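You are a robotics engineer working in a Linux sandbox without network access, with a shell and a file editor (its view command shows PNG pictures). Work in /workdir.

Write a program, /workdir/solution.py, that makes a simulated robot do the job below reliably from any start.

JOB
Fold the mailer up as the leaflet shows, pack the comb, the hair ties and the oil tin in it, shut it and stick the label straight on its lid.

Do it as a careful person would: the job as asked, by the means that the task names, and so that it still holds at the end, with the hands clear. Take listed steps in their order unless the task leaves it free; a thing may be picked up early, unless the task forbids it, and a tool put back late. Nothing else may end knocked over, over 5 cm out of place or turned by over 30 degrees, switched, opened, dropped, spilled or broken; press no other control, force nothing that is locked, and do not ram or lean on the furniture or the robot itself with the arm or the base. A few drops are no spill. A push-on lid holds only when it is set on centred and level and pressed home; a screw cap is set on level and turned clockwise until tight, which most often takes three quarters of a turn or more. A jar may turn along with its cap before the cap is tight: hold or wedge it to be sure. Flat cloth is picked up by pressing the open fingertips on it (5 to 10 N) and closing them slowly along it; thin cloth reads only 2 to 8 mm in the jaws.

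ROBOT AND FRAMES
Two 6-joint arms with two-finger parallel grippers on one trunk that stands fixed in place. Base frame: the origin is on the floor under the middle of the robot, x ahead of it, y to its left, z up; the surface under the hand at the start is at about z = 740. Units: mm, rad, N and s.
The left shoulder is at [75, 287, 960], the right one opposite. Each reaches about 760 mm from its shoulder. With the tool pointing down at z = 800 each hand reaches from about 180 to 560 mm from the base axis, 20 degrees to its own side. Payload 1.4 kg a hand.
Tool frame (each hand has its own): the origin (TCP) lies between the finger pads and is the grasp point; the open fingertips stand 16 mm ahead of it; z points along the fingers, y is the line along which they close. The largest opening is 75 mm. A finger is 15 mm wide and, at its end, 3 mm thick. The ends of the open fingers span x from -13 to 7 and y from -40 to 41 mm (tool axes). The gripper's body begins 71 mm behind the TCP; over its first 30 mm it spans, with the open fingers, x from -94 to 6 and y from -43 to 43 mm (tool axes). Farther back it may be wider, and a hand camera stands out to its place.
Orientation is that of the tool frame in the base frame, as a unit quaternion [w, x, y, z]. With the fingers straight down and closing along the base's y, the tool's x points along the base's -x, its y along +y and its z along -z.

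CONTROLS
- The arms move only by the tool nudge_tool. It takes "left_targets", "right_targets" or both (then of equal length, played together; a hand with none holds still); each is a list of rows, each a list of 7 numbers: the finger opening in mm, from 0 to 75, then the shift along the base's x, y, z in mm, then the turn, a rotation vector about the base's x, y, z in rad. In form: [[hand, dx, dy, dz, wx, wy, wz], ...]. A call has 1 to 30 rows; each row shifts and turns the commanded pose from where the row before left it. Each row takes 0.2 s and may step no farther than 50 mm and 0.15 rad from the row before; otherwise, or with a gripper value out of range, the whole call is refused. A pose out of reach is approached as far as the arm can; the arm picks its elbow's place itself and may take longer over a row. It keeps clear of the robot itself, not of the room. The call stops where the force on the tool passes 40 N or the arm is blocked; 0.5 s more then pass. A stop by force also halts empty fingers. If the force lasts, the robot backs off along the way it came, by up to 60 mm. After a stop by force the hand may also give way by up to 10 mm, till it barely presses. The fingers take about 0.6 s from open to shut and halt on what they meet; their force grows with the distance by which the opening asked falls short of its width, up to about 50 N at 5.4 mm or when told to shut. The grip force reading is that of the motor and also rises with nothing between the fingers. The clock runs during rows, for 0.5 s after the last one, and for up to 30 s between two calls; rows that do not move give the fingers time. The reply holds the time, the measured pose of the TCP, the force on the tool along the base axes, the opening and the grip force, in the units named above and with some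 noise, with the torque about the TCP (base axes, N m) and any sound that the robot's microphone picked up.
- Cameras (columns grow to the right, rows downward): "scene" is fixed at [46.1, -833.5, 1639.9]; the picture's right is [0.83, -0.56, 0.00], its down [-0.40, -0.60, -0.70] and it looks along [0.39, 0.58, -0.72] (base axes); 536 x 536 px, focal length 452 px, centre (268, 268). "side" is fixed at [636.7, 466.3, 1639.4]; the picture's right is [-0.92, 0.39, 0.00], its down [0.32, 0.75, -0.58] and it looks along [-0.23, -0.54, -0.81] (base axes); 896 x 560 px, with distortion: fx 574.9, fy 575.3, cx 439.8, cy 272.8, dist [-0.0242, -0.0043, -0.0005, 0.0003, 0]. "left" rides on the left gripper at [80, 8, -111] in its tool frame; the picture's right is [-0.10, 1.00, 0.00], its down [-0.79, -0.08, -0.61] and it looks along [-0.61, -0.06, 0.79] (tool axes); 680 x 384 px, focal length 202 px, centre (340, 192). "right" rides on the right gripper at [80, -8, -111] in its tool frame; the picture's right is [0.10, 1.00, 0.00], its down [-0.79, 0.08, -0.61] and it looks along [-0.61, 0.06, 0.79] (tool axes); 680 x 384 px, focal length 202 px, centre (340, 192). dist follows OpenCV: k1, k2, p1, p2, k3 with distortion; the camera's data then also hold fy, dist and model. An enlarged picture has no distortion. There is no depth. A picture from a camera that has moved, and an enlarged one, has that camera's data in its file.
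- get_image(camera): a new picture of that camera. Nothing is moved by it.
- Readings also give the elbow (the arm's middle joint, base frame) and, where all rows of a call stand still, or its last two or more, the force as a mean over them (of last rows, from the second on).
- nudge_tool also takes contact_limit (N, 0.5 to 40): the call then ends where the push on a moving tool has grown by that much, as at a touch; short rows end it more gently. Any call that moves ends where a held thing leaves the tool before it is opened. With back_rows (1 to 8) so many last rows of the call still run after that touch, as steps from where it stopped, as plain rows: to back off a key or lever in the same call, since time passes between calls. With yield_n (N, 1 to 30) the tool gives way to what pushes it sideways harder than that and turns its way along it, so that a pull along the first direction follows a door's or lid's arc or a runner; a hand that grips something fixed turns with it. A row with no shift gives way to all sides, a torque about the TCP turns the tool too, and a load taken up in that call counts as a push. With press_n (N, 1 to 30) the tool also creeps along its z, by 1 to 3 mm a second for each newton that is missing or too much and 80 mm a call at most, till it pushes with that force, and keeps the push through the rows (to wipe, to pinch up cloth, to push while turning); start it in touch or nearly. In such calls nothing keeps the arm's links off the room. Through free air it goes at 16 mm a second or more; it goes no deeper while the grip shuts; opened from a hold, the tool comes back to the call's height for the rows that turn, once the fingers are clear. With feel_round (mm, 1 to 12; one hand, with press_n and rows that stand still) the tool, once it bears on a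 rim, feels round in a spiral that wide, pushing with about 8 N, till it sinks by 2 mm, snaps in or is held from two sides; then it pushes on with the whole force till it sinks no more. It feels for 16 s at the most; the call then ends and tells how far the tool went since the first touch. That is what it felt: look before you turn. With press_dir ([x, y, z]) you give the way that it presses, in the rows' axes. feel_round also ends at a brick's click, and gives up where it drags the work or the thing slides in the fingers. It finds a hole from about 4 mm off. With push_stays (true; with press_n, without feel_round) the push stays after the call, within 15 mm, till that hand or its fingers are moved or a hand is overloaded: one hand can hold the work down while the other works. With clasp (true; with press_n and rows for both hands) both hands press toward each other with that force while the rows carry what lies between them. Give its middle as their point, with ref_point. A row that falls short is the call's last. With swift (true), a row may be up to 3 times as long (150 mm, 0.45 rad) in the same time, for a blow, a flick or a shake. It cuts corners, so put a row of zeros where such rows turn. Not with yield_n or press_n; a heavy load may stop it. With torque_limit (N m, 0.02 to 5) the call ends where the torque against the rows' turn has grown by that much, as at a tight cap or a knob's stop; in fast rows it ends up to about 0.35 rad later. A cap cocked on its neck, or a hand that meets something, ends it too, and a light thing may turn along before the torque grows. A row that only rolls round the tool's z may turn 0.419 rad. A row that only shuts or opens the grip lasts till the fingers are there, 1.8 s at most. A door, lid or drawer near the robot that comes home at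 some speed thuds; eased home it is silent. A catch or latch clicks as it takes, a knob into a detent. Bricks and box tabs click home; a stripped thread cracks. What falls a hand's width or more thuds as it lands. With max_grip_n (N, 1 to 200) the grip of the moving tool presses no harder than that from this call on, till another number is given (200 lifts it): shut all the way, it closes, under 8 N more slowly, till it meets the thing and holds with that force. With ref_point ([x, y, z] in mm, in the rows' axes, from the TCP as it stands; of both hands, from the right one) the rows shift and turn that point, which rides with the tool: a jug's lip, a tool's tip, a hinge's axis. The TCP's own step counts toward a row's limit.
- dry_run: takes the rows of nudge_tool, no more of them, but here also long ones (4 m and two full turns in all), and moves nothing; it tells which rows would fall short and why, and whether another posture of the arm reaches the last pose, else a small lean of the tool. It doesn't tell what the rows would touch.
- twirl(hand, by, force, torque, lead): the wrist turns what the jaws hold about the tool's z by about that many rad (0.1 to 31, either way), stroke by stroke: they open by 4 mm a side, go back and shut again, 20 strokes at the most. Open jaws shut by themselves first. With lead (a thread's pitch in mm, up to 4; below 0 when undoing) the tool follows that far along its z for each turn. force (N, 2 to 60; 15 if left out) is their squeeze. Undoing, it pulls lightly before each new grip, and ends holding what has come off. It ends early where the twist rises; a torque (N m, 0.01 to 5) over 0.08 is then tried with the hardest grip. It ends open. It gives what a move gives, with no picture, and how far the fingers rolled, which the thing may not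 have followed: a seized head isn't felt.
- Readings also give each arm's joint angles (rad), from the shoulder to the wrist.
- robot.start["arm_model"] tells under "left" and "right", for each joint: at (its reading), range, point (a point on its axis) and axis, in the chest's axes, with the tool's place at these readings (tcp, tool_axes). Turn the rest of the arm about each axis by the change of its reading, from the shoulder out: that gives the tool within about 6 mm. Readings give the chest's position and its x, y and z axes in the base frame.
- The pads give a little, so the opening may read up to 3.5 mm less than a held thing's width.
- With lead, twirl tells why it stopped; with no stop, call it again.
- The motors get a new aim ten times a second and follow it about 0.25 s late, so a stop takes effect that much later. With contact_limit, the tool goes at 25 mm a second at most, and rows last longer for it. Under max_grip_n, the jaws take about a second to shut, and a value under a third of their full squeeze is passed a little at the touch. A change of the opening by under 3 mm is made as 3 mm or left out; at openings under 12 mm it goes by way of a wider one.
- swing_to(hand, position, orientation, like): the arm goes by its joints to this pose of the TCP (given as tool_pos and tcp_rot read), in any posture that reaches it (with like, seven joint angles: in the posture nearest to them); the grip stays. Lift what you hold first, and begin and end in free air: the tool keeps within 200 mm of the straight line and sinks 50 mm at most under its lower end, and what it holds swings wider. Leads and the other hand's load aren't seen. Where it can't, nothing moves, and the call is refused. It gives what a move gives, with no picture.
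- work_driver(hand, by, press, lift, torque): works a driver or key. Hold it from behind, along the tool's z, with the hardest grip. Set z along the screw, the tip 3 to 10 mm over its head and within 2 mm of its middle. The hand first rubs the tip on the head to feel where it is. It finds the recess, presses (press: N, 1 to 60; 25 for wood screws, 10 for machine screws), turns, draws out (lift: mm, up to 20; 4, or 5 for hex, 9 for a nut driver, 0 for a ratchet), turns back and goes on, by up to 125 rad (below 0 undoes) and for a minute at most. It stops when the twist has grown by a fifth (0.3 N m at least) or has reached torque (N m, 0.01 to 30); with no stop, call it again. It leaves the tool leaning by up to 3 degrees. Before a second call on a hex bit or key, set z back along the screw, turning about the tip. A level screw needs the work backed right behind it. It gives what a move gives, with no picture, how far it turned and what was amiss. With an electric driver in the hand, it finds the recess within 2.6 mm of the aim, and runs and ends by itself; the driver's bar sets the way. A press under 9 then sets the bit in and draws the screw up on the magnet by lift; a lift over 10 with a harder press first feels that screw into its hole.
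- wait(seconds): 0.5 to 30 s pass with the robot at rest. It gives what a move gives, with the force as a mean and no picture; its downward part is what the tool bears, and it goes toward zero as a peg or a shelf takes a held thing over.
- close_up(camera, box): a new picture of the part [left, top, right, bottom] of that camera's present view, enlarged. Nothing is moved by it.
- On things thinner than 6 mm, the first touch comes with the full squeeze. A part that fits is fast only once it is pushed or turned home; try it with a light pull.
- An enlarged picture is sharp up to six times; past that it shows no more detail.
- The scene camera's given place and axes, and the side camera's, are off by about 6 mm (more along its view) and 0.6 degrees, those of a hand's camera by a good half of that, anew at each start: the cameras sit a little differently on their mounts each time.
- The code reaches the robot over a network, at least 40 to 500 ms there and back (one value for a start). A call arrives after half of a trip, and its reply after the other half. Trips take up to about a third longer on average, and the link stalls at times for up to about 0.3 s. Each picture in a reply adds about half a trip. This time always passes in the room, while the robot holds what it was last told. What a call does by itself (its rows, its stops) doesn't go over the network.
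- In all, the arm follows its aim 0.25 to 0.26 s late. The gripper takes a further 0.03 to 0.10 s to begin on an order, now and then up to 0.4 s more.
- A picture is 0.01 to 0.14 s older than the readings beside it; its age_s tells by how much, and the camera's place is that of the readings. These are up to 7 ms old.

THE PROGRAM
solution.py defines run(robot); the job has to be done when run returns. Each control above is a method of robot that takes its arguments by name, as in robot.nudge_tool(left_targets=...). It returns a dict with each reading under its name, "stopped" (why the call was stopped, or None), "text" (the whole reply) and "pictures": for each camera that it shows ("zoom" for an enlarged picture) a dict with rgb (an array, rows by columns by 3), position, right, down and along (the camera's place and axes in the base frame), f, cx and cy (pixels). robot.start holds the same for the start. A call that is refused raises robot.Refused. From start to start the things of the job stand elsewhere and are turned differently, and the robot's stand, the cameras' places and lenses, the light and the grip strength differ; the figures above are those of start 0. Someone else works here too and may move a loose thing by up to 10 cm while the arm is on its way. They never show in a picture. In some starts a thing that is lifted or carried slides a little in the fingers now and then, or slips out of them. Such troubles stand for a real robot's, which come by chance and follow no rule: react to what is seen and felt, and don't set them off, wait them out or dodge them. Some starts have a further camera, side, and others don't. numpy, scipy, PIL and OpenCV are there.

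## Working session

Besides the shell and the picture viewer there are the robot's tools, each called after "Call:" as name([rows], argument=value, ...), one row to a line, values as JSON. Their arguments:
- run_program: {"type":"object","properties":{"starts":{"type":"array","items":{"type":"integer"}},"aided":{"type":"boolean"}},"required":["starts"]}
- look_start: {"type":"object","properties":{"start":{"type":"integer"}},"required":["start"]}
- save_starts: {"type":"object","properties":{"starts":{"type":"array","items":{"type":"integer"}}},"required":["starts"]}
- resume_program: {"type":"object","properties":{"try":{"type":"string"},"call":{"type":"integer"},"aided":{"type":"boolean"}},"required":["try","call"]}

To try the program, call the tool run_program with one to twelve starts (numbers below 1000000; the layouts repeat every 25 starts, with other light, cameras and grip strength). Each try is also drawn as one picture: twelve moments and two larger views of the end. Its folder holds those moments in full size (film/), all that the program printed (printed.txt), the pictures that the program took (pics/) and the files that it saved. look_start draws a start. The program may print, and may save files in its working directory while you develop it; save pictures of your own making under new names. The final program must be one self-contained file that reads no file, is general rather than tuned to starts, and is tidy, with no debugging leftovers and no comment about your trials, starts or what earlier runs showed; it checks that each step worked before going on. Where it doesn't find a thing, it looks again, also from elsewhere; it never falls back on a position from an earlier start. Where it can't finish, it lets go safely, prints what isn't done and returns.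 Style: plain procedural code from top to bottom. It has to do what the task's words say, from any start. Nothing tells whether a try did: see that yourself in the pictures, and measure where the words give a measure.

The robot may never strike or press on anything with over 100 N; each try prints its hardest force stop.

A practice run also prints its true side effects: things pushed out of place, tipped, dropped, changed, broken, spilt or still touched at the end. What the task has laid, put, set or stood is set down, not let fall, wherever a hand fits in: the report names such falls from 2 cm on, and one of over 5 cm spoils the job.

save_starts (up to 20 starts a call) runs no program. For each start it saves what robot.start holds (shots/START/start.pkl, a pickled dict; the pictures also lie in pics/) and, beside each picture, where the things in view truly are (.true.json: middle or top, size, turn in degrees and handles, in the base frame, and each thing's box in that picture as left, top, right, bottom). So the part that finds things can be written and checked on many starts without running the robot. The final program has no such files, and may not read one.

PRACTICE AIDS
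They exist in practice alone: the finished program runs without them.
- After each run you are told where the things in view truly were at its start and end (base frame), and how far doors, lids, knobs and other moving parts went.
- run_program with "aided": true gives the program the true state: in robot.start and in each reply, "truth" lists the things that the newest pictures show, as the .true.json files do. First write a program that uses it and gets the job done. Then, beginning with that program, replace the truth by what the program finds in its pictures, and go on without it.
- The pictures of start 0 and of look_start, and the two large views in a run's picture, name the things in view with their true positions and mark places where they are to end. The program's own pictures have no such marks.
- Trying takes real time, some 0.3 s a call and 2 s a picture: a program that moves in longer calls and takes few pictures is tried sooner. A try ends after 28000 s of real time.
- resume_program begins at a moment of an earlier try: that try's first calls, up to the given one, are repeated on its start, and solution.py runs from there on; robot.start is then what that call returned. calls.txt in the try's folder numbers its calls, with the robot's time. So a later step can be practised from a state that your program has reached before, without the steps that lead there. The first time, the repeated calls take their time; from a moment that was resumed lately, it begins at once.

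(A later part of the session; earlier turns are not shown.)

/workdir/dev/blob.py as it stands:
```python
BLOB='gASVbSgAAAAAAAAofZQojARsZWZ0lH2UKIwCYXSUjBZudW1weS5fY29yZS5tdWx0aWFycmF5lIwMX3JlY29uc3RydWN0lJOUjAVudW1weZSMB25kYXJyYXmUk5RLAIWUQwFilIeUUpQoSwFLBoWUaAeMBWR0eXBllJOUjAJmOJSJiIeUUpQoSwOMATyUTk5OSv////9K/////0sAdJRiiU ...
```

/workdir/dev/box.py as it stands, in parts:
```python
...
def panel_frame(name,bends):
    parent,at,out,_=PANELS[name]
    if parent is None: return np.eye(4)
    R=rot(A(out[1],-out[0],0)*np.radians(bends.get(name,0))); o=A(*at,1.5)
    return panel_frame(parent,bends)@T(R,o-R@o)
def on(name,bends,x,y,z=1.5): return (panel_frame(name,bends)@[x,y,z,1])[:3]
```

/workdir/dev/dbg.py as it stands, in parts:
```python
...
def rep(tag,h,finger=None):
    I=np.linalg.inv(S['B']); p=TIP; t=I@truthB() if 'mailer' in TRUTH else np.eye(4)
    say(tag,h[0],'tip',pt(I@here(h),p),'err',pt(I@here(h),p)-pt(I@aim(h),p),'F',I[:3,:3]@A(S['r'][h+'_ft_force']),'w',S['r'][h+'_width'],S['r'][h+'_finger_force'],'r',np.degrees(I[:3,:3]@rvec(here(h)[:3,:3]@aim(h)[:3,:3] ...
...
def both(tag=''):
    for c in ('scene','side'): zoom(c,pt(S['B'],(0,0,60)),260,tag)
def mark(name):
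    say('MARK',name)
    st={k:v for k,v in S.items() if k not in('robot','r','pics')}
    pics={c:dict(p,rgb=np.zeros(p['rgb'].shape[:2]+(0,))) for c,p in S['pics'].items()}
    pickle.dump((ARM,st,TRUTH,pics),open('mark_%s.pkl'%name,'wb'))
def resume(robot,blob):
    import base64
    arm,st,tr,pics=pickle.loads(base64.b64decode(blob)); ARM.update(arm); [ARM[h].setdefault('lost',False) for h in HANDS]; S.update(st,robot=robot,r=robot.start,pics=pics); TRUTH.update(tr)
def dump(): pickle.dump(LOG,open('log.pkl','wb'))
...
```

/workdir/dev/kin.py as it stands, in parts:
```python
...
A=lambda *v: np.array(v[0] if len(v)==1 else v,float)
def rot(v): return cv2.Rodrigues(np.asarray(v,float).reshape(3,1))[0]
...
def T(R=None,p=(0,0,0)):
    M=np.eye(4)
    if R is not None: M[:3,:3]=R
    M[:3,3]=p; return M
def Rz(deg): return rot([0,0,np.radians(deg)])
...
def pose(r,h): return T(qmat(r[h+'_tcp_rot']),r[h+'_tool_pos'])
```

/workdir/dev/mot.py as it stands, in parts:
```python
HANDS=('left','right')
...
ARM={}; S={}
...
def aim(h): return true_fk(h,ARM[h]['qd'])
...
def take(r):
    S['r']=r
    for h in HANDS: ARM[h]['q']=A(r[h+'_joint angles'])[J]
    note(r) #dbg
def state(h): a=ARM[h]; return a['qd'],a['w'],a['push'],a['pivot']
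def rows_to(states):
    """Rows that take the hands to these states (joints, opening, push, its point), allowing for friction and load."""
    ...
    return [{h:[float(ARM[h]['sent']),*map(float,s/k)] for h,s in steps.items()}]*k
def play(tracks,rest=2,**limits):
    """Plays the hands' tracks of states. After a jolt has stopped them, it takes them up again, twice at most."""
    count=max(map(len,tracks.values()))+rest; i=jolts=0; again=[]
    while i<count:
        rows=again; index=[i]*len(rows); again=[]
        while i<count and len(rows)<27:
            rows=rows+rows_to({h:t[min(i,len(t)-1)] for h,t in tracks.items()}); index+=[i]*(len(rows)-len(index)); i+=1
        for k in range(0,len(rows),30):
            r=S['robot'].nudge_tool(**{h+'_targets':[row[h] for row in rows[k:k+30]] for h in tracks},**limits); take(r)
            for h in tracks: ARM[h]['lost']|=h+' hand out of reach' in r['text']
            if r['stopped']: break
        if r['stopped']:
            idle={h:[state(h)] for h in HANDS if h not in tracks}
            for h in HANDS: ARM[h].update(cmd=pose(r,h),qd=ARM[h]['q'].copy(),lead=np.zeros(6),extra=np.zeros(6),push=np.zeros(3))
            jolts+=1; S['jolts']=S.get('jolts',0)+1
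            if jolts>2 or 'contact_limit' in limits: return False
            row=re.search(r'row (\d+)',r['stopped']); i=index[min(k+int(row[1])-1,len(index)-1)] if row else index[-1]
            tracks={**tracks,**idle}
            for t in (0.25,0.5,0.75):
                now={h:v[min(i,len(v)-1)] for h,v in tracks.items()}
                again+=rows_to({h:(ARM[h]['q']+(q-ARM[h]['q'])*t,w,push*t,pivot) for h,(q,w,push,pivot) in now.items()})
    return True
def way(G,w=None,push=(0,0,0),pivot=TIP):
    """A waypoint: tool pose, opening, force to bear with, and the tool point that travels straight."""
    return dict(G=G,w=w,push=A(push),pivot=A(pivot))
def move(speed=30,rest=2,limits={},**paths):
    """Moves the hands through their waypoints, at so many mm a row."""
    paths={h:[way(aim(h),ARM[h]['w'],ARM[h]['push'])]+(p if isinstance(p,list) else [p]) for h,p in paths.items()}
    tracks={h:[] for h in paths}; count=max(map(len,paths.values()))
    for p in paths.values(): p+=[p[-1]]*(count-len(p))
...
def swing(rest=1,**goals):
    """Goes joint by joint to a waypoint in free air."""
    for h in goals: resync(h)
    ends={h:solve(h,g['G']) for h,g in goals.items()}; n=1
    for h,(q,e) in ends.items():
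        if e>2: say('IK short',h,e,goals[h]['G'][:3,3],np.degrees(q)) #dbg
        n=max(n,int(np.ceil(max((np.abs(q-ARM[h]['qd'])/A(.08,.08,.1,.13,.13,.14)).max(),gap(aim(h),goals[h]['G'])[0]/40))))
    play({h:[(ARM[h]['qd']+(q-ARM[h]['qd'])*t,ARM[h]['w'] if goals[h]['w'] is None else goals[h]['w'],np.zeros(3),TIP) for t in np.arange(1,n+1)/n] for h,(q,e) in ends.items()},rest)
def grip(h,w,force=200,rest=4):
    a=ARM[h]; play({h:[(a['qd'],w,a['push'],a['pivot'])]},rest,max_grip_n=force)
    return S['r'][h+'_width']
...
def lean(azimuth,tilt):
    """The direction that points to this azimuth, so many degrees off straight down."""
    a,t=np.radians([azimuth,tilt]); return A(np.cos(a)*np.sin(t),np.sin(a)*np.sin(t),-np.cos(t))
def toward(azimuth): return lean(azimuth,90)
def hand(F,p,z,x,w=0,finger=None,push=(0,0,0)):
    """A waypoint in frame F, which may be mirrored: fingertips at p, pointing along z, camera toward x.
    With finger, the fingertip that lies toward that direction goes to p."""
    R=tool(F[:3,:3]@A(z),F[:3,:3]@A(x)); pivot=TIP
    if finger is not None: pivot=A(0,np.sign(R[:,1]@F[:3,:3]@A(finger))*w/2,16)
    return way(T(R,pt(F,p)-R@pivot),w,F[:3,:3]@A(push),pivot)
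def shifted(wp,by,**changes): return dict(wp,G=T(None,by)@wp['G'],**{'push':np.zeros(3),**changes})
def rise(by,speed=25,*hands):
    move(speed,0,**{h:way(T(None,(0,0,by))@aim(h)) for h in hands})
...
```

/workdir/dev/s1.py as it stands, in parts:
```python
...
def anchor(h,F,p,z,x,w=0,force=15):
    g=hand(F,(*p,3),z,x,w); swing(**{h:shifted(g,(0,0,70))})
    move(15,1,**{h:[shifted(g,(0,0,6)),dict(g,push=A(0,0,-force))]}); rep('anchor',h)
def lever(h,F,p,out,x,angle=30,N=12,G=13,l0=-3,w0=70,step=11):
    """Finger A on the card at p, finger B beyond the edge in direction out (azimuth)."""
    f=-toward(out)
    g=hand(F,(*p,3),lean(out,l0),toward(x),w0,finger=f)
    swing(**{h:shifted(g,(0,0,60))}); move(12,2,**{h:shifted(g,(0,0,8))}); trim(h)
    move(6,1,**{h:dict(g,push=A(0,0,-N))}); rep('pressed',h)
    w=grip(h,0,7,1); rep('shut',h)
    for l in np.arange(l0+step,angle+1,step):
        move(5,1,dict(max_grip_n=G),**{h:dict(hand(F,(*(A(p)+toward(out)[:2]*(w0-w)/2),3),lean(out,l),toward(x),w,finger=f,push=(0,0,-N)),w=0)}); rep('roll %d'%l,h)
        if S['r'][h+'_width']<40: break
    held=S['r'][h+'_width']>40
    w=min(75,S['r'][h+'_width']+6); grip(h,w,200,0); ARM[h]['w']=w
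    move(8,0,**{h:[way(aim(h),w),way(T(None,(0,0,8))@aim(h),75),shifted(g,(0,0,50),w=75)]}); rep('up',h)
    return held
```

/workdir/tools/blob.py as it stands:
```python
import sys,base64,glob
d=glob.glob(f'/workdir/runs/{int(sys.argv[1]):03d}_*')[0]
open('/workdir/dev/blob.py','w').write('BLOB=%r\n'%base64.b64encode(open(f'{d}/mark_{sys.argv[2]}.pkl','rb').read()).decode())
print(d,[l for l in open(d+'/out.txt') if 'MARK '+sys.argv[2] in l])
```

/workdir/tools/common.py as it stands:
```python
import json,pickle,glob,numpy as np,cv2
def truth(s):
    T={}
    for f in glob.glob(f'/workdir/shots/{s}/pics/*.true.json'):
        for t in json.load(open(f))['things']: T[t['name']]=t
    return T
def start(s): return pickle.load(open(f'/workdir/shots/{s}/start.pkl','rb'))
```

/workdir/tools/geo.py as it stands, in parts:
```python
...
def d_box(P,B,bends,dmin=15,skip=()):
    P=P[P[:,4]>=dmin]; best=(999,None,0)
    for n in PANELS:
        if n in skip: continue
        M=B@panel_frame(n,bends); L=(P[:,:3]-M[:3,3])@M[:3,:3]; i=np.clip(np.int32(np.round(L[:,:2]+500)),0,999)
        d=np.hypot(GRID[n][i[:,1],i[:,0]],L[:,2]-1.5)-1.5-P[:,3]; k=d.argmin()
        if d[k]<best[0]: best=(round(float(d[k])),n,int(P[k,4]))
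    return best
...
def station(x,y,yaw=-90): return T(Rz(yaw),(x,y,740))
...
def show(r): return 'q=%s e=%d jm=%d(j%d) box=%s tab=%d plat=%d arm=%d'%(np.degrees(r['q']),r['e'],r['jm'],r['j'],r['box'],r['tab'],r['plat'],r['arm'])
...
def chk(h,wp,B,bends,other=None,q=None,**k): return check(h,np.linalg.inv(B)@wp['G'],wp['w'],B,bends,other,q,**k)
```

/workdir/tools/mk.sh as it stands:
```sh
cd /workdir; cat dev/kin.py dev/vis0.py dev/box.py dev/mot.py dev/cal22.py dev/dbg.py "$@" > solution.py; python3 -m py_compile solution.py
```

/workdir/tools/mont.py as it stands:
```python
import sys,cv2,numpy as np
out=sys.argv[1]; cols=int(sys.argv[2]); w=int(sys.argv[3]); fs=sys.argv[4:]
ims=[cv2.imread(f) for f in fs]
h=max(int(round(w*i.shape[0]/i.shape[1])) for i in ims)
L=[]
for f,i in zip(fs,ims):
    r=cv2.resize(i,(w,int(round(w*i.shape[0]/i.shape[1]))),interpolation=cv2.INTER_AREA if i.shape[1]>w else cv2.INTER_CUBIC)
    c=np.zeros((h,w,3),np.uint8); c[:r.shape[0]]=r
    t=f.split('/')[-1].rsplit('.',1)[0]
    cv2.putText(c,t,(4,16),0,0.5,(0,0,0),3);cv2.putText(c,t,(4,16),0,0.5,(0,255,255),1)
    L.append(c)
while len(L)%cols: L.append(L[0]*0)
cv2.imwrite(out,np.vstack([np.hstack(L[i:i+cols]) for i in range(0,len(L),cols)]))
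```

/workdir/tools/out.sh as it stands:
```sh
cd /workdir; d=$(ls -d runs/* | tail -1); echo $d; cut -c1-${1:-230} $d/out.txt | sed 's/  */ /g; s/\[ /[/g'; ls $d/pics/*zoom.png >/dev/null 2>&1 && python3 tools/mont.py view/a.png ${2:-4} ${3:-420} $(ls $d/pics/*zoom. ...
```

```bash
cd /workdir; tools/out.sh 200 4 400 8
```

```text
runs/027_start22
42/100 anchor r tip [10.4 -30.8 2.6] err [0.4 -5.8 -0.4] F [2. -1.6 17.3] w 0.0 38.9 r [-1.7 -0.6 -0.4] B [0. 0. -0.] 
48/112 STOPPED stopped in row 4 (left hand): the force on the tool passed its limit at 40 N (the readings
49/114 pressed l tip [-117.7 192.2 -0.7] err [-5.7 -0.8 -1.9] F [-1.8 -1.5 13.2] w 70.2 0.0 r [-0.1 1.3 0.1] B [0. 0. -0.] 
50/120 shut l tip [-115.2 192.5 -0.9] err [-3.3 -0.5 -2. ] F [0.4 -0.1 14.5] w 61.7 7.6 r [-0.5 0.9 0.1] B [-1. 1. -0.] 
51/122 roll 8 l tip [-113.8 190.9 5.2] err [-2.1 -2.1 -2.2] F [-2.6 -1.5 12.5] w 60.5 8.8 r [-0.7 0.7 0.1] B [-1. 1. -0.] llw=12
52/123 roll 19 l tip [-114.3 192.2 10.8] err [-4. -0.8 -2.2] F [-3.4 -2.2 12.8] w 51.8 10.2 r [-0.3 1.1 -0.2] B [0. 0. -1.] llw=22
53/126 roll 30 l tip [-107.3 192.3 11.4] err [0.6 -0.7 -7. ] F [-1.4 -0.9 10.3] w 35.5 0.0 r [0.3 0.4 -0. ] B [-0. 1. -0.] llw=6
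55/131 up l tip [-115.7 192.9 50.4] err [-3.7 -0.1 -0.8] F [2.3 2.9 -0.4] w 74.5 0.1 r [0.2 1.6 0.4] B [-0. 1. -0.] llw=8
60/138 pressed l tip [-116.3 192.4 -1. ] err [-4.4 -0.6 -2.2] F [1.3 1.3 15.5] w 69.5 0.2 r [-0.2 1.2 0.1] B [-0. 1. -0.] llw=8
61/144 shut l tip [-115.3 192.4 -0.9] err [-3.4 -0.6 -2.1] F [0.7 0.7 17. ] w 64.3 6.0 r [-0.2 0.9 0.3] B [-1. 2. -0.] llw=8
62/146 roll 8 l tip [-116.8 191.9 5.2] err [-5.1 -1. -2.4] F [-2. -0.3 12.1] w 54.0 4.4 r [-0.2 1.4 0. ] B [-0. 1. -0.] llw=20
63/148 roll 19 l tip [-114.9 192.5 10.3] err [-4.7 -0.5 -3.1] F [-3.5 -2.6 13.5] w 52.6 8.8 r [-0.3 1.1 0.1] B [-0. 1. -0.] llw=30
64/150 roll 30 l tip [-112.1 192.2 15.8] err [-4.4 -0.8 -3.2] F [-3.5 -2.3 11.9] w 51.7 12.8 r [-0. 1.1 0.1] B [-0. 1. -0.] llw=42
65/153 TEXT ["left hand out of reach, approached as far as the arm can: row 1 (row 1: the arm can't take that pose from this posture; short by 0.0 mm and 0.07 rad)"]
66/154 TEXT ['left hand out of reach, approached as far as the arm can: row 3 (row 3: joint 4 at its end (1 is at the shoulder); short by 7.0 mm and 0.017 rad)']
66/154 up l tip [-109.8 197.1 20. ] err [2.1 4.1 -31.2] F [2.1 3.1 3.7] w 57.6 0.0 r [-0.8 36.2 -1.3] B [-0. 1. -0.] llw=19
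66/154 MARK C
69/161 table l tip [-139.8 189.9 19.7] err [-2.3 -3. 1.8] F [-1.3 -2.1 3.9] w 39.6 0.0 r [-0.5 -0.5 -0.1] B [-0. 1. -0.] llw=10
70/162 (-135, 193, 7) l tip [-124.6 192. 23.2] err [-1.1 -1. -0.2] F [-1.1 1.4 -1.3] w 39.8 0.1 r [0.2 -0.2 -0.1] B [-0. 1. -0.] llw=11
71/165 (-123, 193, 24) l tip [-116.3 190.4 36.4] err [-4.7 -2.6 -4. ] F [-1.1 0.5 -3. ] w 39.8 0.6 r [-0.2 0.5 0.3] B [-0. 1. -0.] llw=26
72/166 (-113, 193, 17) l tip [-104.7 191.3 30.7] err [-3.2 -1.6 -2.7] F [-1.1 -1.9 1.1] w 39.8 1.2 r [-0.2 0.2 0.3] B [0. 2. -0.] llw=28
73/168 pinch l tip [-111.9 192.2 17.6] err [0.1 -0.7 -0.4] F [-0.7 -2.3 1.8] w 2.2 50.1 r [0.1 -0.3 0.2] B [-0. 3. -0.] llw=34
75/168 MARK D
76/171 15 l tip [-111.3 191.4 28.9] err [0.7 0.7 -5.9] F [3.4 2.5 -5.7] w 2.3 30.0 r [1.1 0.6 0.2] B [-0. 3. -0.] bw=6 llw=36 lid=-5
77/172 30 l tip [-113.6 189.2 40.5] err [-1.5 4.9 -10. ] F [2.2 2.9 -6.2] w 2.3 29.9 r [2.1 1.5 0.6] B [-2. 3. -0.] bw=7 fw=3 llw=36 lid=-7
80/174 50 l tip [-116.1 182.2 55.9] err [-4. 12.4 -11.8] F [1.4 4.1 -4.8] w 2.3 29.9 r [4.1 2.3 0.9] B [-3. 1. 1.] bw=8 fw=7 llw=37 lid=-9 row=1
81/176 70 l tip [-117.8 176.1 69.3] err [-5.8 25.9 -9.7] F [0.5 5.9 -4.8] w 2.3 29.6 r [8.1 2.6 1.3] B [-4. 1. 2.] bw=10 fw=9 llw=38 lid=-9 row=2
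84/178 90 l tip [-121.6 168.6 75.8] err [-9.5 40.6 -7.1] F [-3.4 7.3 -4.4] w 2.3 31.1 r [11.4 3.3 2.6] B [-5. -2. 3.] bw=12 fw=9 llw=38 low=1 lid=-7 row=2
85/181 120 l tip [-126. 155.3 67.2] err [-13.9 59.8 -7.1] F [-7.3 9.5 -2.4] w 2.5 30.8 r [15. 4.6 5.1] B [-4. -8. 5.] bw=15 fw=3 llw=40 low~1 row=1
```

View /workdir/view/a.png

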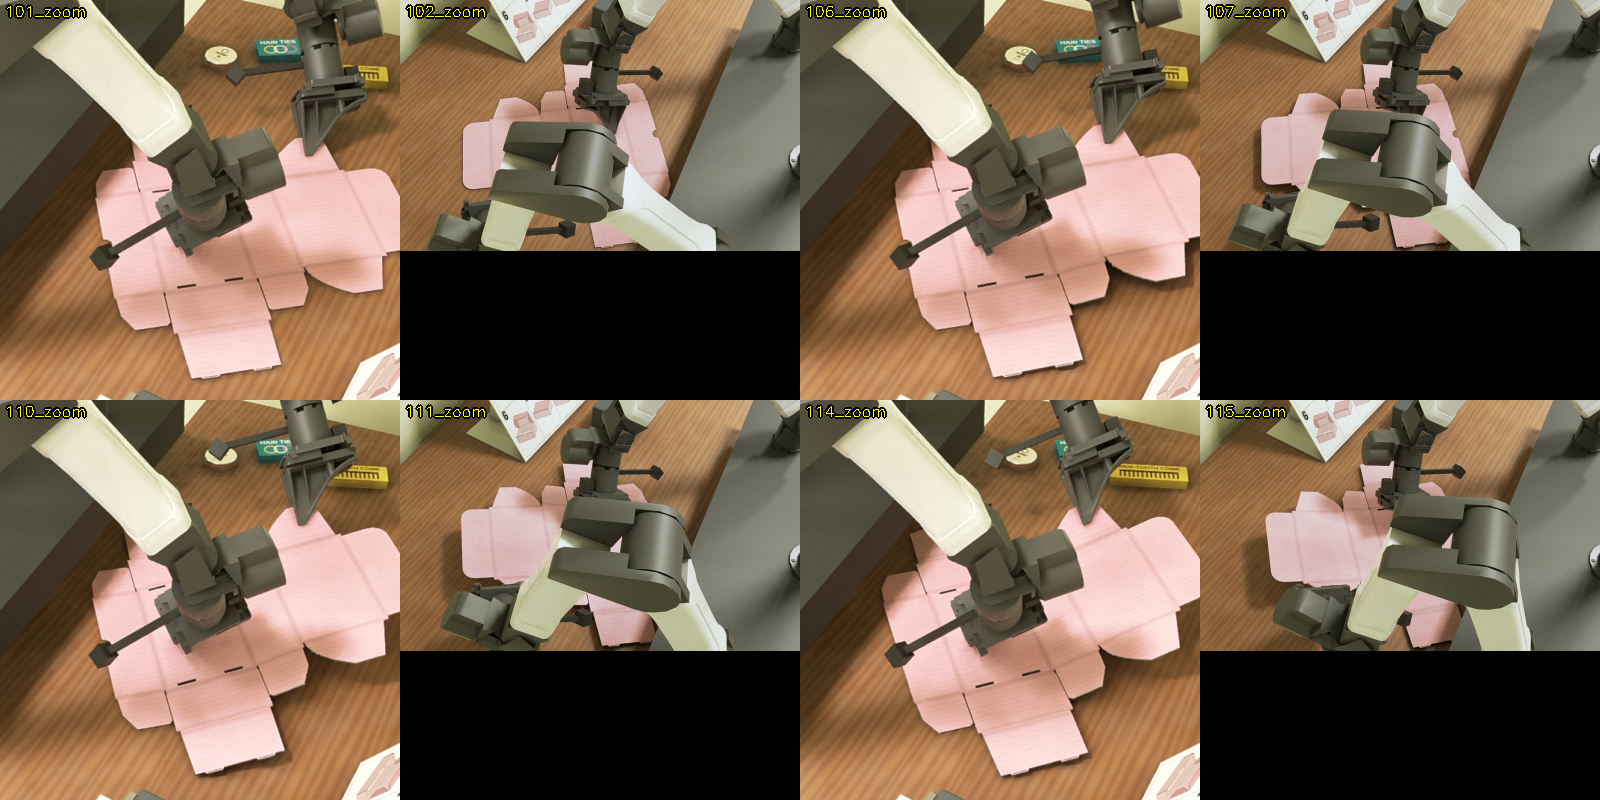

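```bash
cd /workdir
cat > tools/t3.py <<'E'
from geo import *
def pinch(B,th,phi,cam,twist=0):
    b={'back':th,('wing',-1):phi}; M=panel_frame(('wing',-1),b); F=B@M
    z=Rz(twist)@A(1,0,0)
    return hand(F,(-122,193,1.5),z,Rz(twist)@A(0,cam,0),3),b
for x,y,yaw in ((345,60,-55),(345,30,-75),(345,0,-90),(300,0,-90)):
    B=station(x,y,yaw); print(x,y,yaw)
    for cam in(-1,1):
        out=[]
        for th in (0,30,60,90,110):
            best=[]
            for phi in ((33,) if th==0 else (33,15,0)):
              for tw in (0,-15,-30,15,30):
                g,b=pinch(B,th,phi,cam,tw); r=chk('left',g,B,b)
                if r['e']<1 and r['jm']>4: best.append((phi,tw,r['jm'])); break
            out.append((th,best))
        print(' cam',cam,out)
E
cd tools; python3 t3.py
```

```text
345 60 -55
 cam -1 [(0, [(33, 0, 34)]), (30, [(33, 0, 25), (15, 0, 22), (0, -15, 6)]), (60, [(33, -15, 13), (15, -15, 19), (0, -15, 13)]), (90, [(15, -30, 6), (0, -30, 15)]), (110, [])]
 cam 1 [(0, []), (30, [(0, -30, 14)]), (60, []), (90, []), (110, [])]
345 30 -75
 cam -1 [(0, [(33, 0, 32)]), (30, [(33, 0, 37), (15, 0, 16)]), (60, [(33, 0, 20), (15, 0, 19), (0, -15, 11)]), (90, [(33, -30, 14), (15, -15, 13), (0, -15, 16)]), (110, [(0, -15, 8)])]
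 cam 1 [(0, []), (30, [(0, -15, 7)]), (60, [(0, -15, 11)]), (90, [(0, -15, 8)]), (110, [(0, -15, 8)])]
345 0 -90
 cam -1 [(0, [(33, 0, 31)]), (30, [(33, 0, 33), (15, 0, 13)]), (60, [(33, 0, 36), (15, 0, 13), (0, -15, 8)]), (90, [(33, -15, 16), (15, -15, 22), (0, -15, 13)]), (110, [(15, -15, 10), (0, -15, 14)])]
 cam 1 [(0, []), (30, []), (60, [(0, -15, 14)]), (90, [(0, -15, 13)]), (110, [(0, -15, 12)])]
300 0 -90
 cam -1 [(0, [(33, 0, 31)]), (30, [(33, 0, 33), (15, 0, 13)]), (60, [(33, 0, 27), (15, 0, 13), (0, -15, 12)]), (90, [(33, -15, 6), (15, -15, 21), (0, -15, 13)]), (110, [(15, -30, 5), (0, -15, 14)])]
 cam 1 [(0, []), (30, []), (60, [(0, -15, 14)]), (90, [(0, -15, 13)]), (110, [(0, -15, 12)])]
```

```bash
cd /workdir; python3 - <<'E'
s=open('dev/mot.py').read()
a=s.index('def play('); b=s.index('def way(')
s=s[:a]+'''def play(tracks,rest=2,**limits):
    """Plays the hands' tracks of states. After a jolt has stopped them, it takes them up again, twice at most."""
    count=max(map(len,tracks.values()))+rest; i=jolts=0; rows=[]
    while i<count or rows:
        while i<count and len(rows)<30:
            rows+=[(i,row) for row in rows_to({h:t[min(i,len(t)-1)] for h,t in tracks.items()})]; i+=1
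        sent,rows=rows[:30],rows[30:]
        r=S['robot'].nudge_tool(**{h+'_targets':[row[h] for _,row in sent] for h in tracks},**limits); take(r)
        short=re.search(r'out of reach[^\\n]*?row (\\d+)',r['text'])
        if not r['stopped'] and not short: continue
        found=short or re.search(r'row (\\d+)',r['stopped']); k=min(int(found[1]),len(sent)) if found else len(sent)
        idle={h:[state(h)] for h in HANDS if h not in tracks}
        for h in HANDS if r['stopped'] else tracks:
            a=ARM[h]; G=pose(r,h)
            if not r['stopped']:
                G=a['cmd'].copy(); a['lost']=True
                for _,row in reversed(sent[k:]+rows): G=T(rot(row[h][4:]).T@G[:3,:3],G[:3,3]-row[h][1:4])
            a.update(cmd=G,qd=a['q'].copy(),lead=np.zeros(6),extra=np.zeros(6),push=np.zeros(3))
        jolts+=1
        if jolts>2 or 'contact_limit' in limits: return False
        i=sent[k-1][0]; rows=[]
        if r['stopped']: tracks={**tracks,**idle}
        else: i=min(i+1,count-1)
        for t in (0.25,0.5,0.75) if r['stopped'] else ():
            now={h:v[min(i,len(v)-1)] for h,v in tracks.items()}
            rows+=[(i,row) for row in rows_to({h:(ARM[h]['q']+(q-ARM[h]['q'])*t,w,push*t,pivot) for h,(q,w,push,pivot) in now.items()})]
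    return True
'''+s[b:]
open('dev/mot.py','w').write(s)
s=open('dev/s1.py').read()
s=s.replace("move(6,1,**{h:dict(g,push=A(0,0,-N))}); rep('pressed',h)","move(3,1,**{h:[g,dict(g,push=A(0,0,-N))]})").replace("w=grip(h,0,7,1); rep('shut',h)","w=grip(h,0,7,1)").replace("step=11","step=9").replace("; rep('roll %d'%l,h)","").replace("    held=S","    rep('rolled',h)\n    held=S")
s=s.replace("move(15,1,**{h:[shifted(g,(0,0,6)),dict(g,push=A(0,0,-force))]})","move(15,0,**{h:shifted(g,(0,0,7))}); move(3,1,**{h:[g,dict(g,push=A(0,0,-force))]})")
open('dev/s1.py','w').write(s)
E
cat > dev/e9.py <<'E'
def run(robot):
    resume(robot,BLOB); B=S['B']
    move(10,0,right=way(aim('right'),0)); rise(30,15,'right')
    anchor('right',B,(45,-30),lean(160,40),toward(-70),0,12)
    for i in range(3):
        if lever('left',B,(-77,193),180,-90,24) and i: break
    h='left'
    def f(p,w=40): return hand(B,p,lean(0,55),toward(-90),w,finger=(0,0,-1))
    swing(left=f((-149,193,50))); move(10,1,left=[f((-149,193,10)),f((-149,193,2.5))])
    move(4,1,left=[f(p) for p in ((-135,193,8),(-123,193,24),(-113,193,17))])
    move(4,2,dict(max_grip_n=15),left=f((-112,193,18),0)); rep('pinch',h); mark('D')
    def pinch(th,phi,tw,w=0,out=0): return hand(B@panel_frame(('wing',-1),{'back':th,('wing',-1):phi}),(-118-out,193,1.5),Rz(tw)@A(1,0,0),Rz(tw)@A(0,-1,0),w)
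    for k in ((15,30,0),(30,25,0),(45,20,-7),(60,15,-15),(75,12,-22),(90,10,-28)):
        move(8,1,left=pinch(*k)); rep(str(k),h)
    both()
    move(8,1,left=[pinch(60,15,-15),pinch(48,15,-8)]); grip(h,30,200,1); move(10,1,left=pinch(48,15,-8,30,50)); rep('let go',h); both(); mark('E')
    def push(th,d=-2): return hand(B,on('back',{'back':th},-40,113,d),lean(np.interp(th,[75,110],[-55,-45]),np.interp(th,[60,75,90,110],[65,60,55,45])),toward(-140),0)
    swing(left=shifted(push(50),B[:3,:3]@(-120,60,10))); move(12,1,left=push(45)); rep('behind',h)
    for i in range(3):
        move(8,2,left=[push(t) for t in(60,75,90,100)]); rep('pushed',h)
        move(8,2,left=[push(t) for t in(90,75,60,45)]); rep('back',h)
    both()
    dump()
E
tools/mk.sh dev/blob.py dev/s1.py dev/e9.py
```

```text
(no output)
```

Call:
resume_program(try="023_start22", call=38, aided=true)

```text
start 22: the program ran to its end; ended at 208 s after 54 calls; force stops 0; side effects: kit box is still touched; kit box lid is still touched; picture: runs/028_start22/film.png
truly, at the start (base frame, mm): mailer middle [313.0, -4.0, 741.0], turned -68.0 degrees; comb middle [619.0, 320.0, 748.0], turned 14.0 degrees; mailer inside top [317.0, -2.0, 743.0], turned -68.0 degrees; hair ties middle [435.0, 397.0, 748.0], turned 43.0 degrees; oil tin middle [360.0, 240.0, 749.0], turned -49.0 degrees; label middle [412.0, -304.0, 815.0], turned -96.0 degrees; mailer front wall middle [228.0, -37.0, 741.0], turned to 0.0 degrees (shut 90.0, open 0.0); mailer left inner wall middle [239.0, 184.0, 741.0], turned to 0.0 degrees (shut 90.0, open 0.0); mailer left back ear middle [352.0, 142.0, 741.0], turned to 0.0 degrees (shut 90.0, open 0.0); mailer left wall top middle [252.0, 152.0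, 741.0], turned to 0.0 degrees (shut 90.0, open 0.0); mailer right front ear middle [274.0, -149.0, 741.0], turned to -0.0 degrees (shut 90.0, open 0.0); mailer left outer wall middle [265.0, 118.0, 741.0], turned to -0.0 degrees (shut 90.0, open 0.0); mailer left front ear middle [185.0, 76.0, 741.0], turned to -0.0 degrees (shut 90.0, open 0.0); mailer right outer wall middle [362.0, -125.0, 741.0], turned to -0.0 degrees (shut 90.0, open 0.0); mailer left lid wing middle [442.0, 167.0, 741.0], turned to 0.0 degrees (shut 90.0, open 0.0); mailer back wall middle [399.0, 30.0, 741.0], turned to -0.0 degrees (shut 90.0, open 0.0)
truly, at the end (base frame, mm): mailer middle [339.0, 56.0, 741.0], turned -53.0 degrees; comb middle [432.0, 489.0, 748.0], turned 19.0 degrees; mailer inside top [342.0, 58.0, 743.0], turned -53.0 degrees; hair ties middle [304.0, 512.0, 748.0], turned 28.0 degrees; oil tin middle [224.0, 446.0, 749.0], turned -8.0 degrees; label middle [412.0, -304.0, 815.0], turned -96.0 degrees; mailer back wall middle [404.0, 105.0, 765.0], turned to 47.2 degrees (shut 90.0, open 0.0); mailer lid middle [452.0, 141.0, 832.0], turned to 0.5 degrees (shut 90.0, open 0.0); mailer right outer wall middle [418.0, -49.0, 742.0], turned to 0.2 degrees (shut 90.0, open 0.0); mailer front wall middle [266.0, 1.0, 742.0], turned to 1.2 degrees (shut 90.0, open 0.0); mailer right front ear middle [340.0, -96.0, 742.0], turned to 0.3 degrees (shut 90.0, open 0.0); mailer left back ear middle [330.0, 201.0, 764.0], turned to 0.1 degrees (shut 90.0, open 0.0); mailer left lid wing middle [382.0, 226.0, 837.0], turned to 15.7 degrees (shut 90.0, open 0.0); mailer right wall top middle [440.0, -77.0, 742.0], turned to 0.3 degrees (shut 90.0, open 0.0); mailer right back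 ear middle [476.0, 7.0, 764.0], turned to 0.1 degrees (shut 90.0, open 0.0); mailer tuck flap middle [498.0, 176.0, 896.0], turned to 0.1 degrees (shut 90.0, open 0.0)
truly, parts that move: mailer front wall turns from 90 (shut) to 0 (open) degrees: 0 at the start, 0 to 1.3 on the way, 1.2 at the end; mailer left inner wall turns from 90 (shut) to 0 (open) degrees: 0 at the start, 0 to 0 on the way, 0 at the end; mailer left back ear turns from 90 (shut) to 0 (open) degrees: 0 at the start, 0 to 0.1 on the way, 0.1 at the end; mailer left wall top turns from 90 (shut) to 0 (open) degrees: 0 at the start, 0 to 0.2 on the way, 0.2 at the end; mailer right front ear turns from 90 (shut) to 0 (open) degrees: -0 at the start, -0 to 0.3 on the way, 0.3 at the end; mailer left outer wall turns from 90 (shut) to 0 (open) degrees: -0 at the start, -0 to 0.2 on the way, 0.2 at the end; mailer left front ear turns from 90 (shut) to 0 (open) degrees: -0 at the start, -0 to -0 on the way, 0 at the end; mailer right outer wall turns from 90 (shut) to 0 (open) degrees: -0 at the start, -0 to 0.4 on the way, 0.2 at the end
```

```bash
cd /workdir; tools/out.sh 200 3 500 6
```

```text
runs/028_start22
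43/101 anchor r tip [45.3 -30.8 3. ] err [0.3 -0.8 -0. ] F [2.1 0.1 17.9] w 0.0 39.2 r [-0.7 -0.4 -0.3] B [0. 0. -0.] 
53/125 rolled l tip [-113.5 192.9 12.7] err [-4.5 -0.1 -4.1] F [-3.9 -1.5 11.8] w 52.6 9.3 r [-0.3 0.8 0.1] B [-1. 1. -0.] llw=27
55/130 up l tip [-115.3 191.6 51.4] err [-3.3 -1.4 0.2] F [2.1 2.2 0.9] w 75.1 0.0 r [-0.1 1.3 0.1] B [-1. 1. -0.] llw=8
63/148 rolled l tip [-112.6 191.6 13.3] err [-3.3 -1.4 -2.3] F [-4. -1.7 12.5] w 52.0 10.1 r [-0.6 0.8 0.2] B [-1. 1. -0.] llw=36
65/153 up l tip [-114.8 191.8 51.1] err [-2.9 -1.2 -0. ] F [2.1 1.9 -0.6] w 75.1 0.0 r [-0.1 1.3 0.3] B [-0. 1. -0.] llw=14
69/164 pinch l tip [-112.9 194.2 15.3] err [-0.9 1.2 -2.7] F [-0.1 -1.9 0.9] w 13.9 0.4 r [-0. 0.6 0.2] B [-0. 1. -1.] bw=1 llw=23
69/164 MARK D
70/165 (15, 30, 0) l tip [-115.5 183.5 45.7] err [-1.6 -0.9 -5.4] F [1.3 2. -4.8] w 2.5 18.2 r [-0.9 0.9 0.2] B [-1. -0. 1.] bw=11 llw=31 lid=3
71/167 (30, 25, 0) l tip [-117.5 167.5 71.1] err [-2.4 -1. -8.7] F [0.4 2.8 -4.1] w 2.5 18.2 r [-1.5 1.6 1. ] B [-3. -2. 1.] bw=20 llw=27 lid=8
72/169 (45, 20, -7) l tip [-119. 148.7 96. ] err [-2.8 2.4 -7.7] F [2. 1.7 -4.1] w 2.5 17.2 r [-1.6 1.7 2.2] B [-3. -1. 1.] bw=33 fw=1 llw=22 lid=8
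73/171 (60, 15, -15) l tip [-120. 123.2 115.4] err [-3. 4.2 -6.1] F [1.4 3.2 -2.3] w 2.5 17.2 r [-1.2 1.4 2. ] B [-3. -1. 1.] bw=48 fw=1 llw=17 lid=9
74/173 (75, 12, -22) l tip [-120.1 90.9 129.2] err [-2.8 3.4 -3.4] F [0.8 2.9 -2.8] w 2.5 16.4 r [-0.4 0.7 1.6] B [-3. -1. 1.] bw=64 fw=1 llw=13 lid=9
75/175 (90, 10, -28) l tip [-120.8 55.9 131.8] err [-3.3 2.3 -3.7] F [-0. 3.4 -1.5] w 2.5 16.7 r [-0.4 0.4 1.1] B [-3. -1. 2.] bw=82 fw=1 llw=10 lid=8
80/182 let go l tip [-164.8 135.5 114.8] err [0.4 2.4 -0.3] F [2. 0.3 -1.6] w 29.5 0.0 r [0. 0.3 0.4] B [-3. -1. 1.] bw=35 fw=1 llw=16
82/182 MARK E
82/182 IK short left 70.3 [386.1 296.8 797.4] [-15.1 74.2 57. 86.3 42.8 -59.7]
84/191 behind l tip [-42.2 98.2 34.6] err [-2.1 -1.3 -2.6] F [0.8 2.5 -2.2] w 0.0 43.4 r [0.6 0.2 -0.9] B [-3. -1. 1.] bw=48 fw=1 llw=16
85/194 pushed l tip [-37.9 66.1 50.6] err [2.1 13. -4.6] F [0.5 5.8 -2. ] w 0.0 43.2 r [3.5 -0.9 -0.1] B [-4. -2. 2.] bw=80 fw=1 llw=16
86/196 back l tip [-41.8 99.3 32.2] err [-1.7 -0.3 -5. ] F [-0.8 -4.4 1. ] w 0.0 44.3 r [0.7 0.5 -0.9] B [-4. -2. 2.] bw=47 fw=1 llw=16
87/199 pushed l tip [-38.2 65.6 50.8] err [1.8 12.5 -4.5] F [0. 4.9 -2. ] w 0.0 43.6 r [3. -1. -0.1] B [-4. -2. 2.] bw=81 fw=1 llw=16
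88/202 back l tip [-41.9 99.1 32. ] err [-1.8 -0.5 -5.2] F [-1.6 -2.9 1.5] w 0.0 43.6 r [0.7 0.6 -0.8] B [-4. -2. 2.] bw=47 fw=1 llw=16
89/204 pushed l tip [-38.1 65.7 51.4] err [1.9 12.6 -3.9] F [0.7 5.8 -1.8] w 0.0 43.9 r [3.1 -1. 0. ] B [-4. -2. 2.] bw=80 fw=1 llw=16
90/207 back l tip [-41.9 99.7 32.6] err [-1.8 0.2 -4.6] F [-1.7 -4.1 0.5] w 0.0 43.5 r [0.8 0.4 -0.8] B [-4. -2. 2.] bw=47 fw=1 llw=16
```

View /workdir/view/a.png

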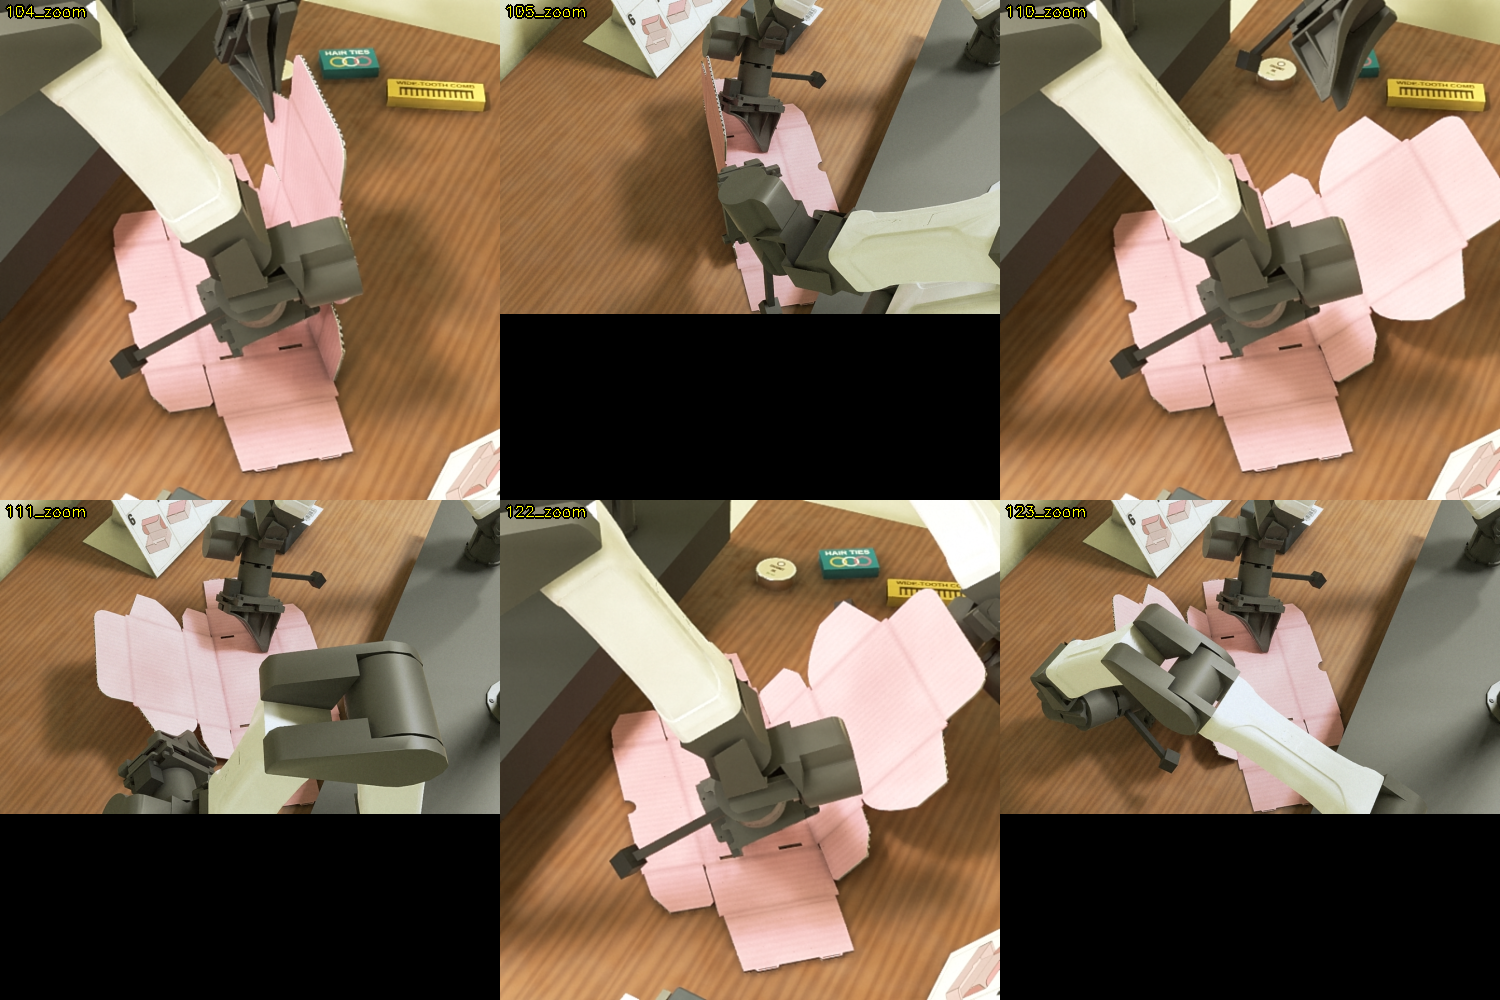

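```bash
cd /workdir
cat > tools/t4.py <<'E'
from geo import *
B=station(345,60,-55)
for cam in(-90,90):
    an2=chk('right',hand(B,(205,0,3),lean(0,0),toward(cam),55),B,{}); print('anchor2',cam,show(an2),[d_box(an2['P'],B,{'back':th},30,skip=(('inner',1),('top',1)))[0] for th in(60,90,120,140,165)])
an2=chk('right',hand(B,(205,0,3),lean(0,0),toward(-90),55),B,{})
b={'back':35,('wing',-1):16}
for p,az,t in (((-190,150,60),-10,65),((-170,140,22),-10,62),((-110,130,20),-25,62),((-70,115,28),-40,65)):
    print(p,show(chk('left',hand(B,p,lean(az,t),toward(az-90)),B,b,an2['P'])))
for th,az,t in ((45,-50,65),(60,-55,65),(75,-55,60),(90,-50,55),(110,-45,45),(130,-45,35),(150,-45,25),(165,-45,20)):
    b={'back':th}; p=on('back',b,-25,113,-2)
    print(th,show(chk('left',hand(B,p,lean(az,t),toward(az-90)),B,b,an2['P'])))
print('P2'); b={'back':90}
for p,az,t,cam in (((-70,25),0,30,180),((-70,25),10,35,180),((-70,25),10,35,0),((-70,25),10,35,-90)):
    an=chk('left',hand(B,(*p,3),lean(az,t),toward(cam)),B,b); print('anchor',p,az,t,cam,show(an),[d_box(an['P'],B,{'back':90,'front':th},15,skip=('base',))[0] for th in(90,120,140,165)])
an=chk('left',hand(B,(-70,25,3),lean(10,35),toward(180)),B,b)
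for cam in(0,180):
  for l in (-3,24,33): print('H',cam,l,show(chk('right',hand(B,(50,-56,3),lean(-90,l),toward(cam),64,finger=(0,1,0)),B,b,an['P'])))
for az in(90,120,140):
  for cam in (-90,90):
    out=[]
    for th,t in ((10,50),(45,55),(90,50),(130,30),(165,15)):
        b={'back':90,'front':th}; r=chk('right',hand(B,on('front',b,50,-113,-2),lean(az,t),toward(az+cam)),B,b,an['P']); out.append((r['e'],r['jm'],r['box'][0],r['plat'],r['arm']))
    print(az,cam,out)
E
cd tools; python3 t4.py | sed 's/  */ /g; s/\[ /[/g'
```

```text
anchor2 -90 q=[26. 62. 62. 56. 90. -9.] e=0 jm=32(j4) box=(18, ('top', 1), 18) tab=21 plat=226 arm=999 [25, 14, 12, 15, 26]
anchor2 90 q=[23. 41. 101. 37. 90. 118.] e=178 jm=0(j6) box=(18, ('inner', 1), 18) tab=21 plat=214 arm=999 [33, 21, 6, 4, 6]
(-190, 150, 60) q=[-32. 42. 118. 36. 26. -17.] e=0 jm=24(j5) box=(61, ('wing', -1), 18) tab=48 plat=57 arm=353
(-170, 140, 22) q=[-28. 45. 123. 17. 28. -6.] e=0 jm=26(j5) box=(50, ('back ear', -1), 18) tab=14 plat=61 arm=335
(-110, 130, 20) q=[-15. 51. 109. 30. 28. -10.] e=0 jm=26(j5) box=(0, ('wing', -1), 68) tab=12 plat=111 arm=274
(-70, 115, 28) q=[-6. 60. 88. 54. 27. -25.] e=0 jm=25(j5) box=(-1, 'lid', 50) tab=16 plat=152 arm=231
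45 q=[2. 67. 72. 68. 28. -29.] e=0 jm=20(j4) box=(-2, ('wing', -1), 130) tab=25 plat=189 arm=172
60 q=[4. 68. 67. 76. 30. -35.] e=0 jm=12(j4) box=(2, 'lid', 18) tab=34 plat=193 arm=157
75 q=[6. 60. 77. 66. 33. -27.] e=0 jm=22(j4) box=(5, 'lid', 18) tab=48 plat=181 arm=146
90 q=[7. 50. 92. 49. 36. -13.] e=0 jm=34(j5) box=(7, 'lid', 18) tab=58 plat=157 arm=145
110 q=[11. 40. 105. 33. 45. 2.] e=0 jm=43(j5) box=(9, 'lid', 18) tab=62 plat=131 arm=136
130 q=[17. 36. 109. 30. 55. 9.] e=0 jm=53(j5) box=(13, 'lid', 18) tab=56 plat=117 arm=122
150 q=[23. 35. 110. 29. 66. 14.] e=0 jm=59(j4) box=(16, 'back', 18) tab=45 plat=104 arm=110
165 q=[26. 36. 110. 28. 71. 17.] e=0 jm=60(j4) box=(17, 'back', 18) tab=34 plat=95 arm=105
P2
anchor (-70, 25) 0 30 180 q=[28. 20. 145. -12. 77. -24.] e=0 jm=30(j3) box=(-27, 'flap', 200) tab=16 plat=77 arm=999 [-27, -27, -27, -27]
anchor (-70, 25) 10 35 180 q=[31. 19. 152. -25. 82. -24.] e=0 jm=23(j3) box=(-1, ('wing', -1), 101) tab=14 plat=68 arm=999 [-1, -1, -1, -1]
anchor (-70, 25) 10 35 0 q=[19. 34. 165. -52. 75. 118.] e=99 jm=0(j6) box=(-3, ('wing', -1), 200) tab=-7 plat=45 arm=999 [-3, -3, -3, -3]
anchor (-70, 25) 10 35 -90 q=[17. 24. 154. -29. 74. 58.] e=0 jm=21(j3) box=(-30, ('wing', -1), 111) tab=14 plat=28 arm=999 [-30, -30, -30, -30]
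H 0 -3 q=[55. 37. 111. 30. 91. -70.] e=0 jm=48(j6) box=(15, 'front', 18) tab=17 plat=50 arm=17
H 0 24 q=[51. 59. 69. 75. 83. -75.] e=0 jm=13(j4) box=(-20, 'lid', 200) tab=17 plat=82 arm=8
H 0 33 q=[50. 71. 48. 88. 82. -77.] e=26 jm=0(j4) box=(-34, 'lid', 200) tab=7 plat=102 arm=3
H 180 -3 q=[41. 34. 116. 27. 90. 96.] e=0 jm=22(j6) box=(15, 'front', 18) tab=17 plat=71 arm=50
H 180 24 q=[40. 56. 76. 72. 88. 95.] e=0 jm=16(j4) box=(-22, 'lid', 200) tab=17 plat=118 arm=0
H 180 33 q=[40. 67. 58. 88. 87. 94.] e=2 jm=0(j4) box=(-31, ('wing', 1), 200) tab=14 plat=123 arm=-1
90 -90 [(0, 17, 6, -24, 105), (0, 16, 7, -11, 96), (0, 26, 13, 24, 50), (0, 47, 17, 68, 12), (0, 45, 20, 99, 5)]
90 90 [(0, 9, 6, -19, 129), (0, 8, 7, -18, 120), (0, 18, 13, 24, 91), (0, 22, 17, 82, 51), (0, 23, 19, 116, 6)]
120 -90 [(0, 9, 1, 0, 134), (0, 8, 3, 4, 122), (0, 16, 9, 35, 89), (0, 13, 14, 72, 37), (0, 13, 19, 96, 4)]
120 90 [(0, 18, 1, -14, 137), (0, 18, 0, -6, 122), (0, 29, 4, 36, 95), (0, 54, 10, 84, 76), (0, 54, 1, 106, 51)]
140 -90 [(31, 0, -1, 15, 143), (27, 0, -1, 26, 128), (31, 0, 7, 56, 101), (38, 0, 14, 86, 55), (34, 0, 14, 104, 18)]
140 90 [(0, 32, 1, 14, 138), (0, 33, -1, 24, 123), (0, 44, -1, 61, 96), (0, 65, 6, 99, 76), (0, 54, -6, 112, 60)]
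```

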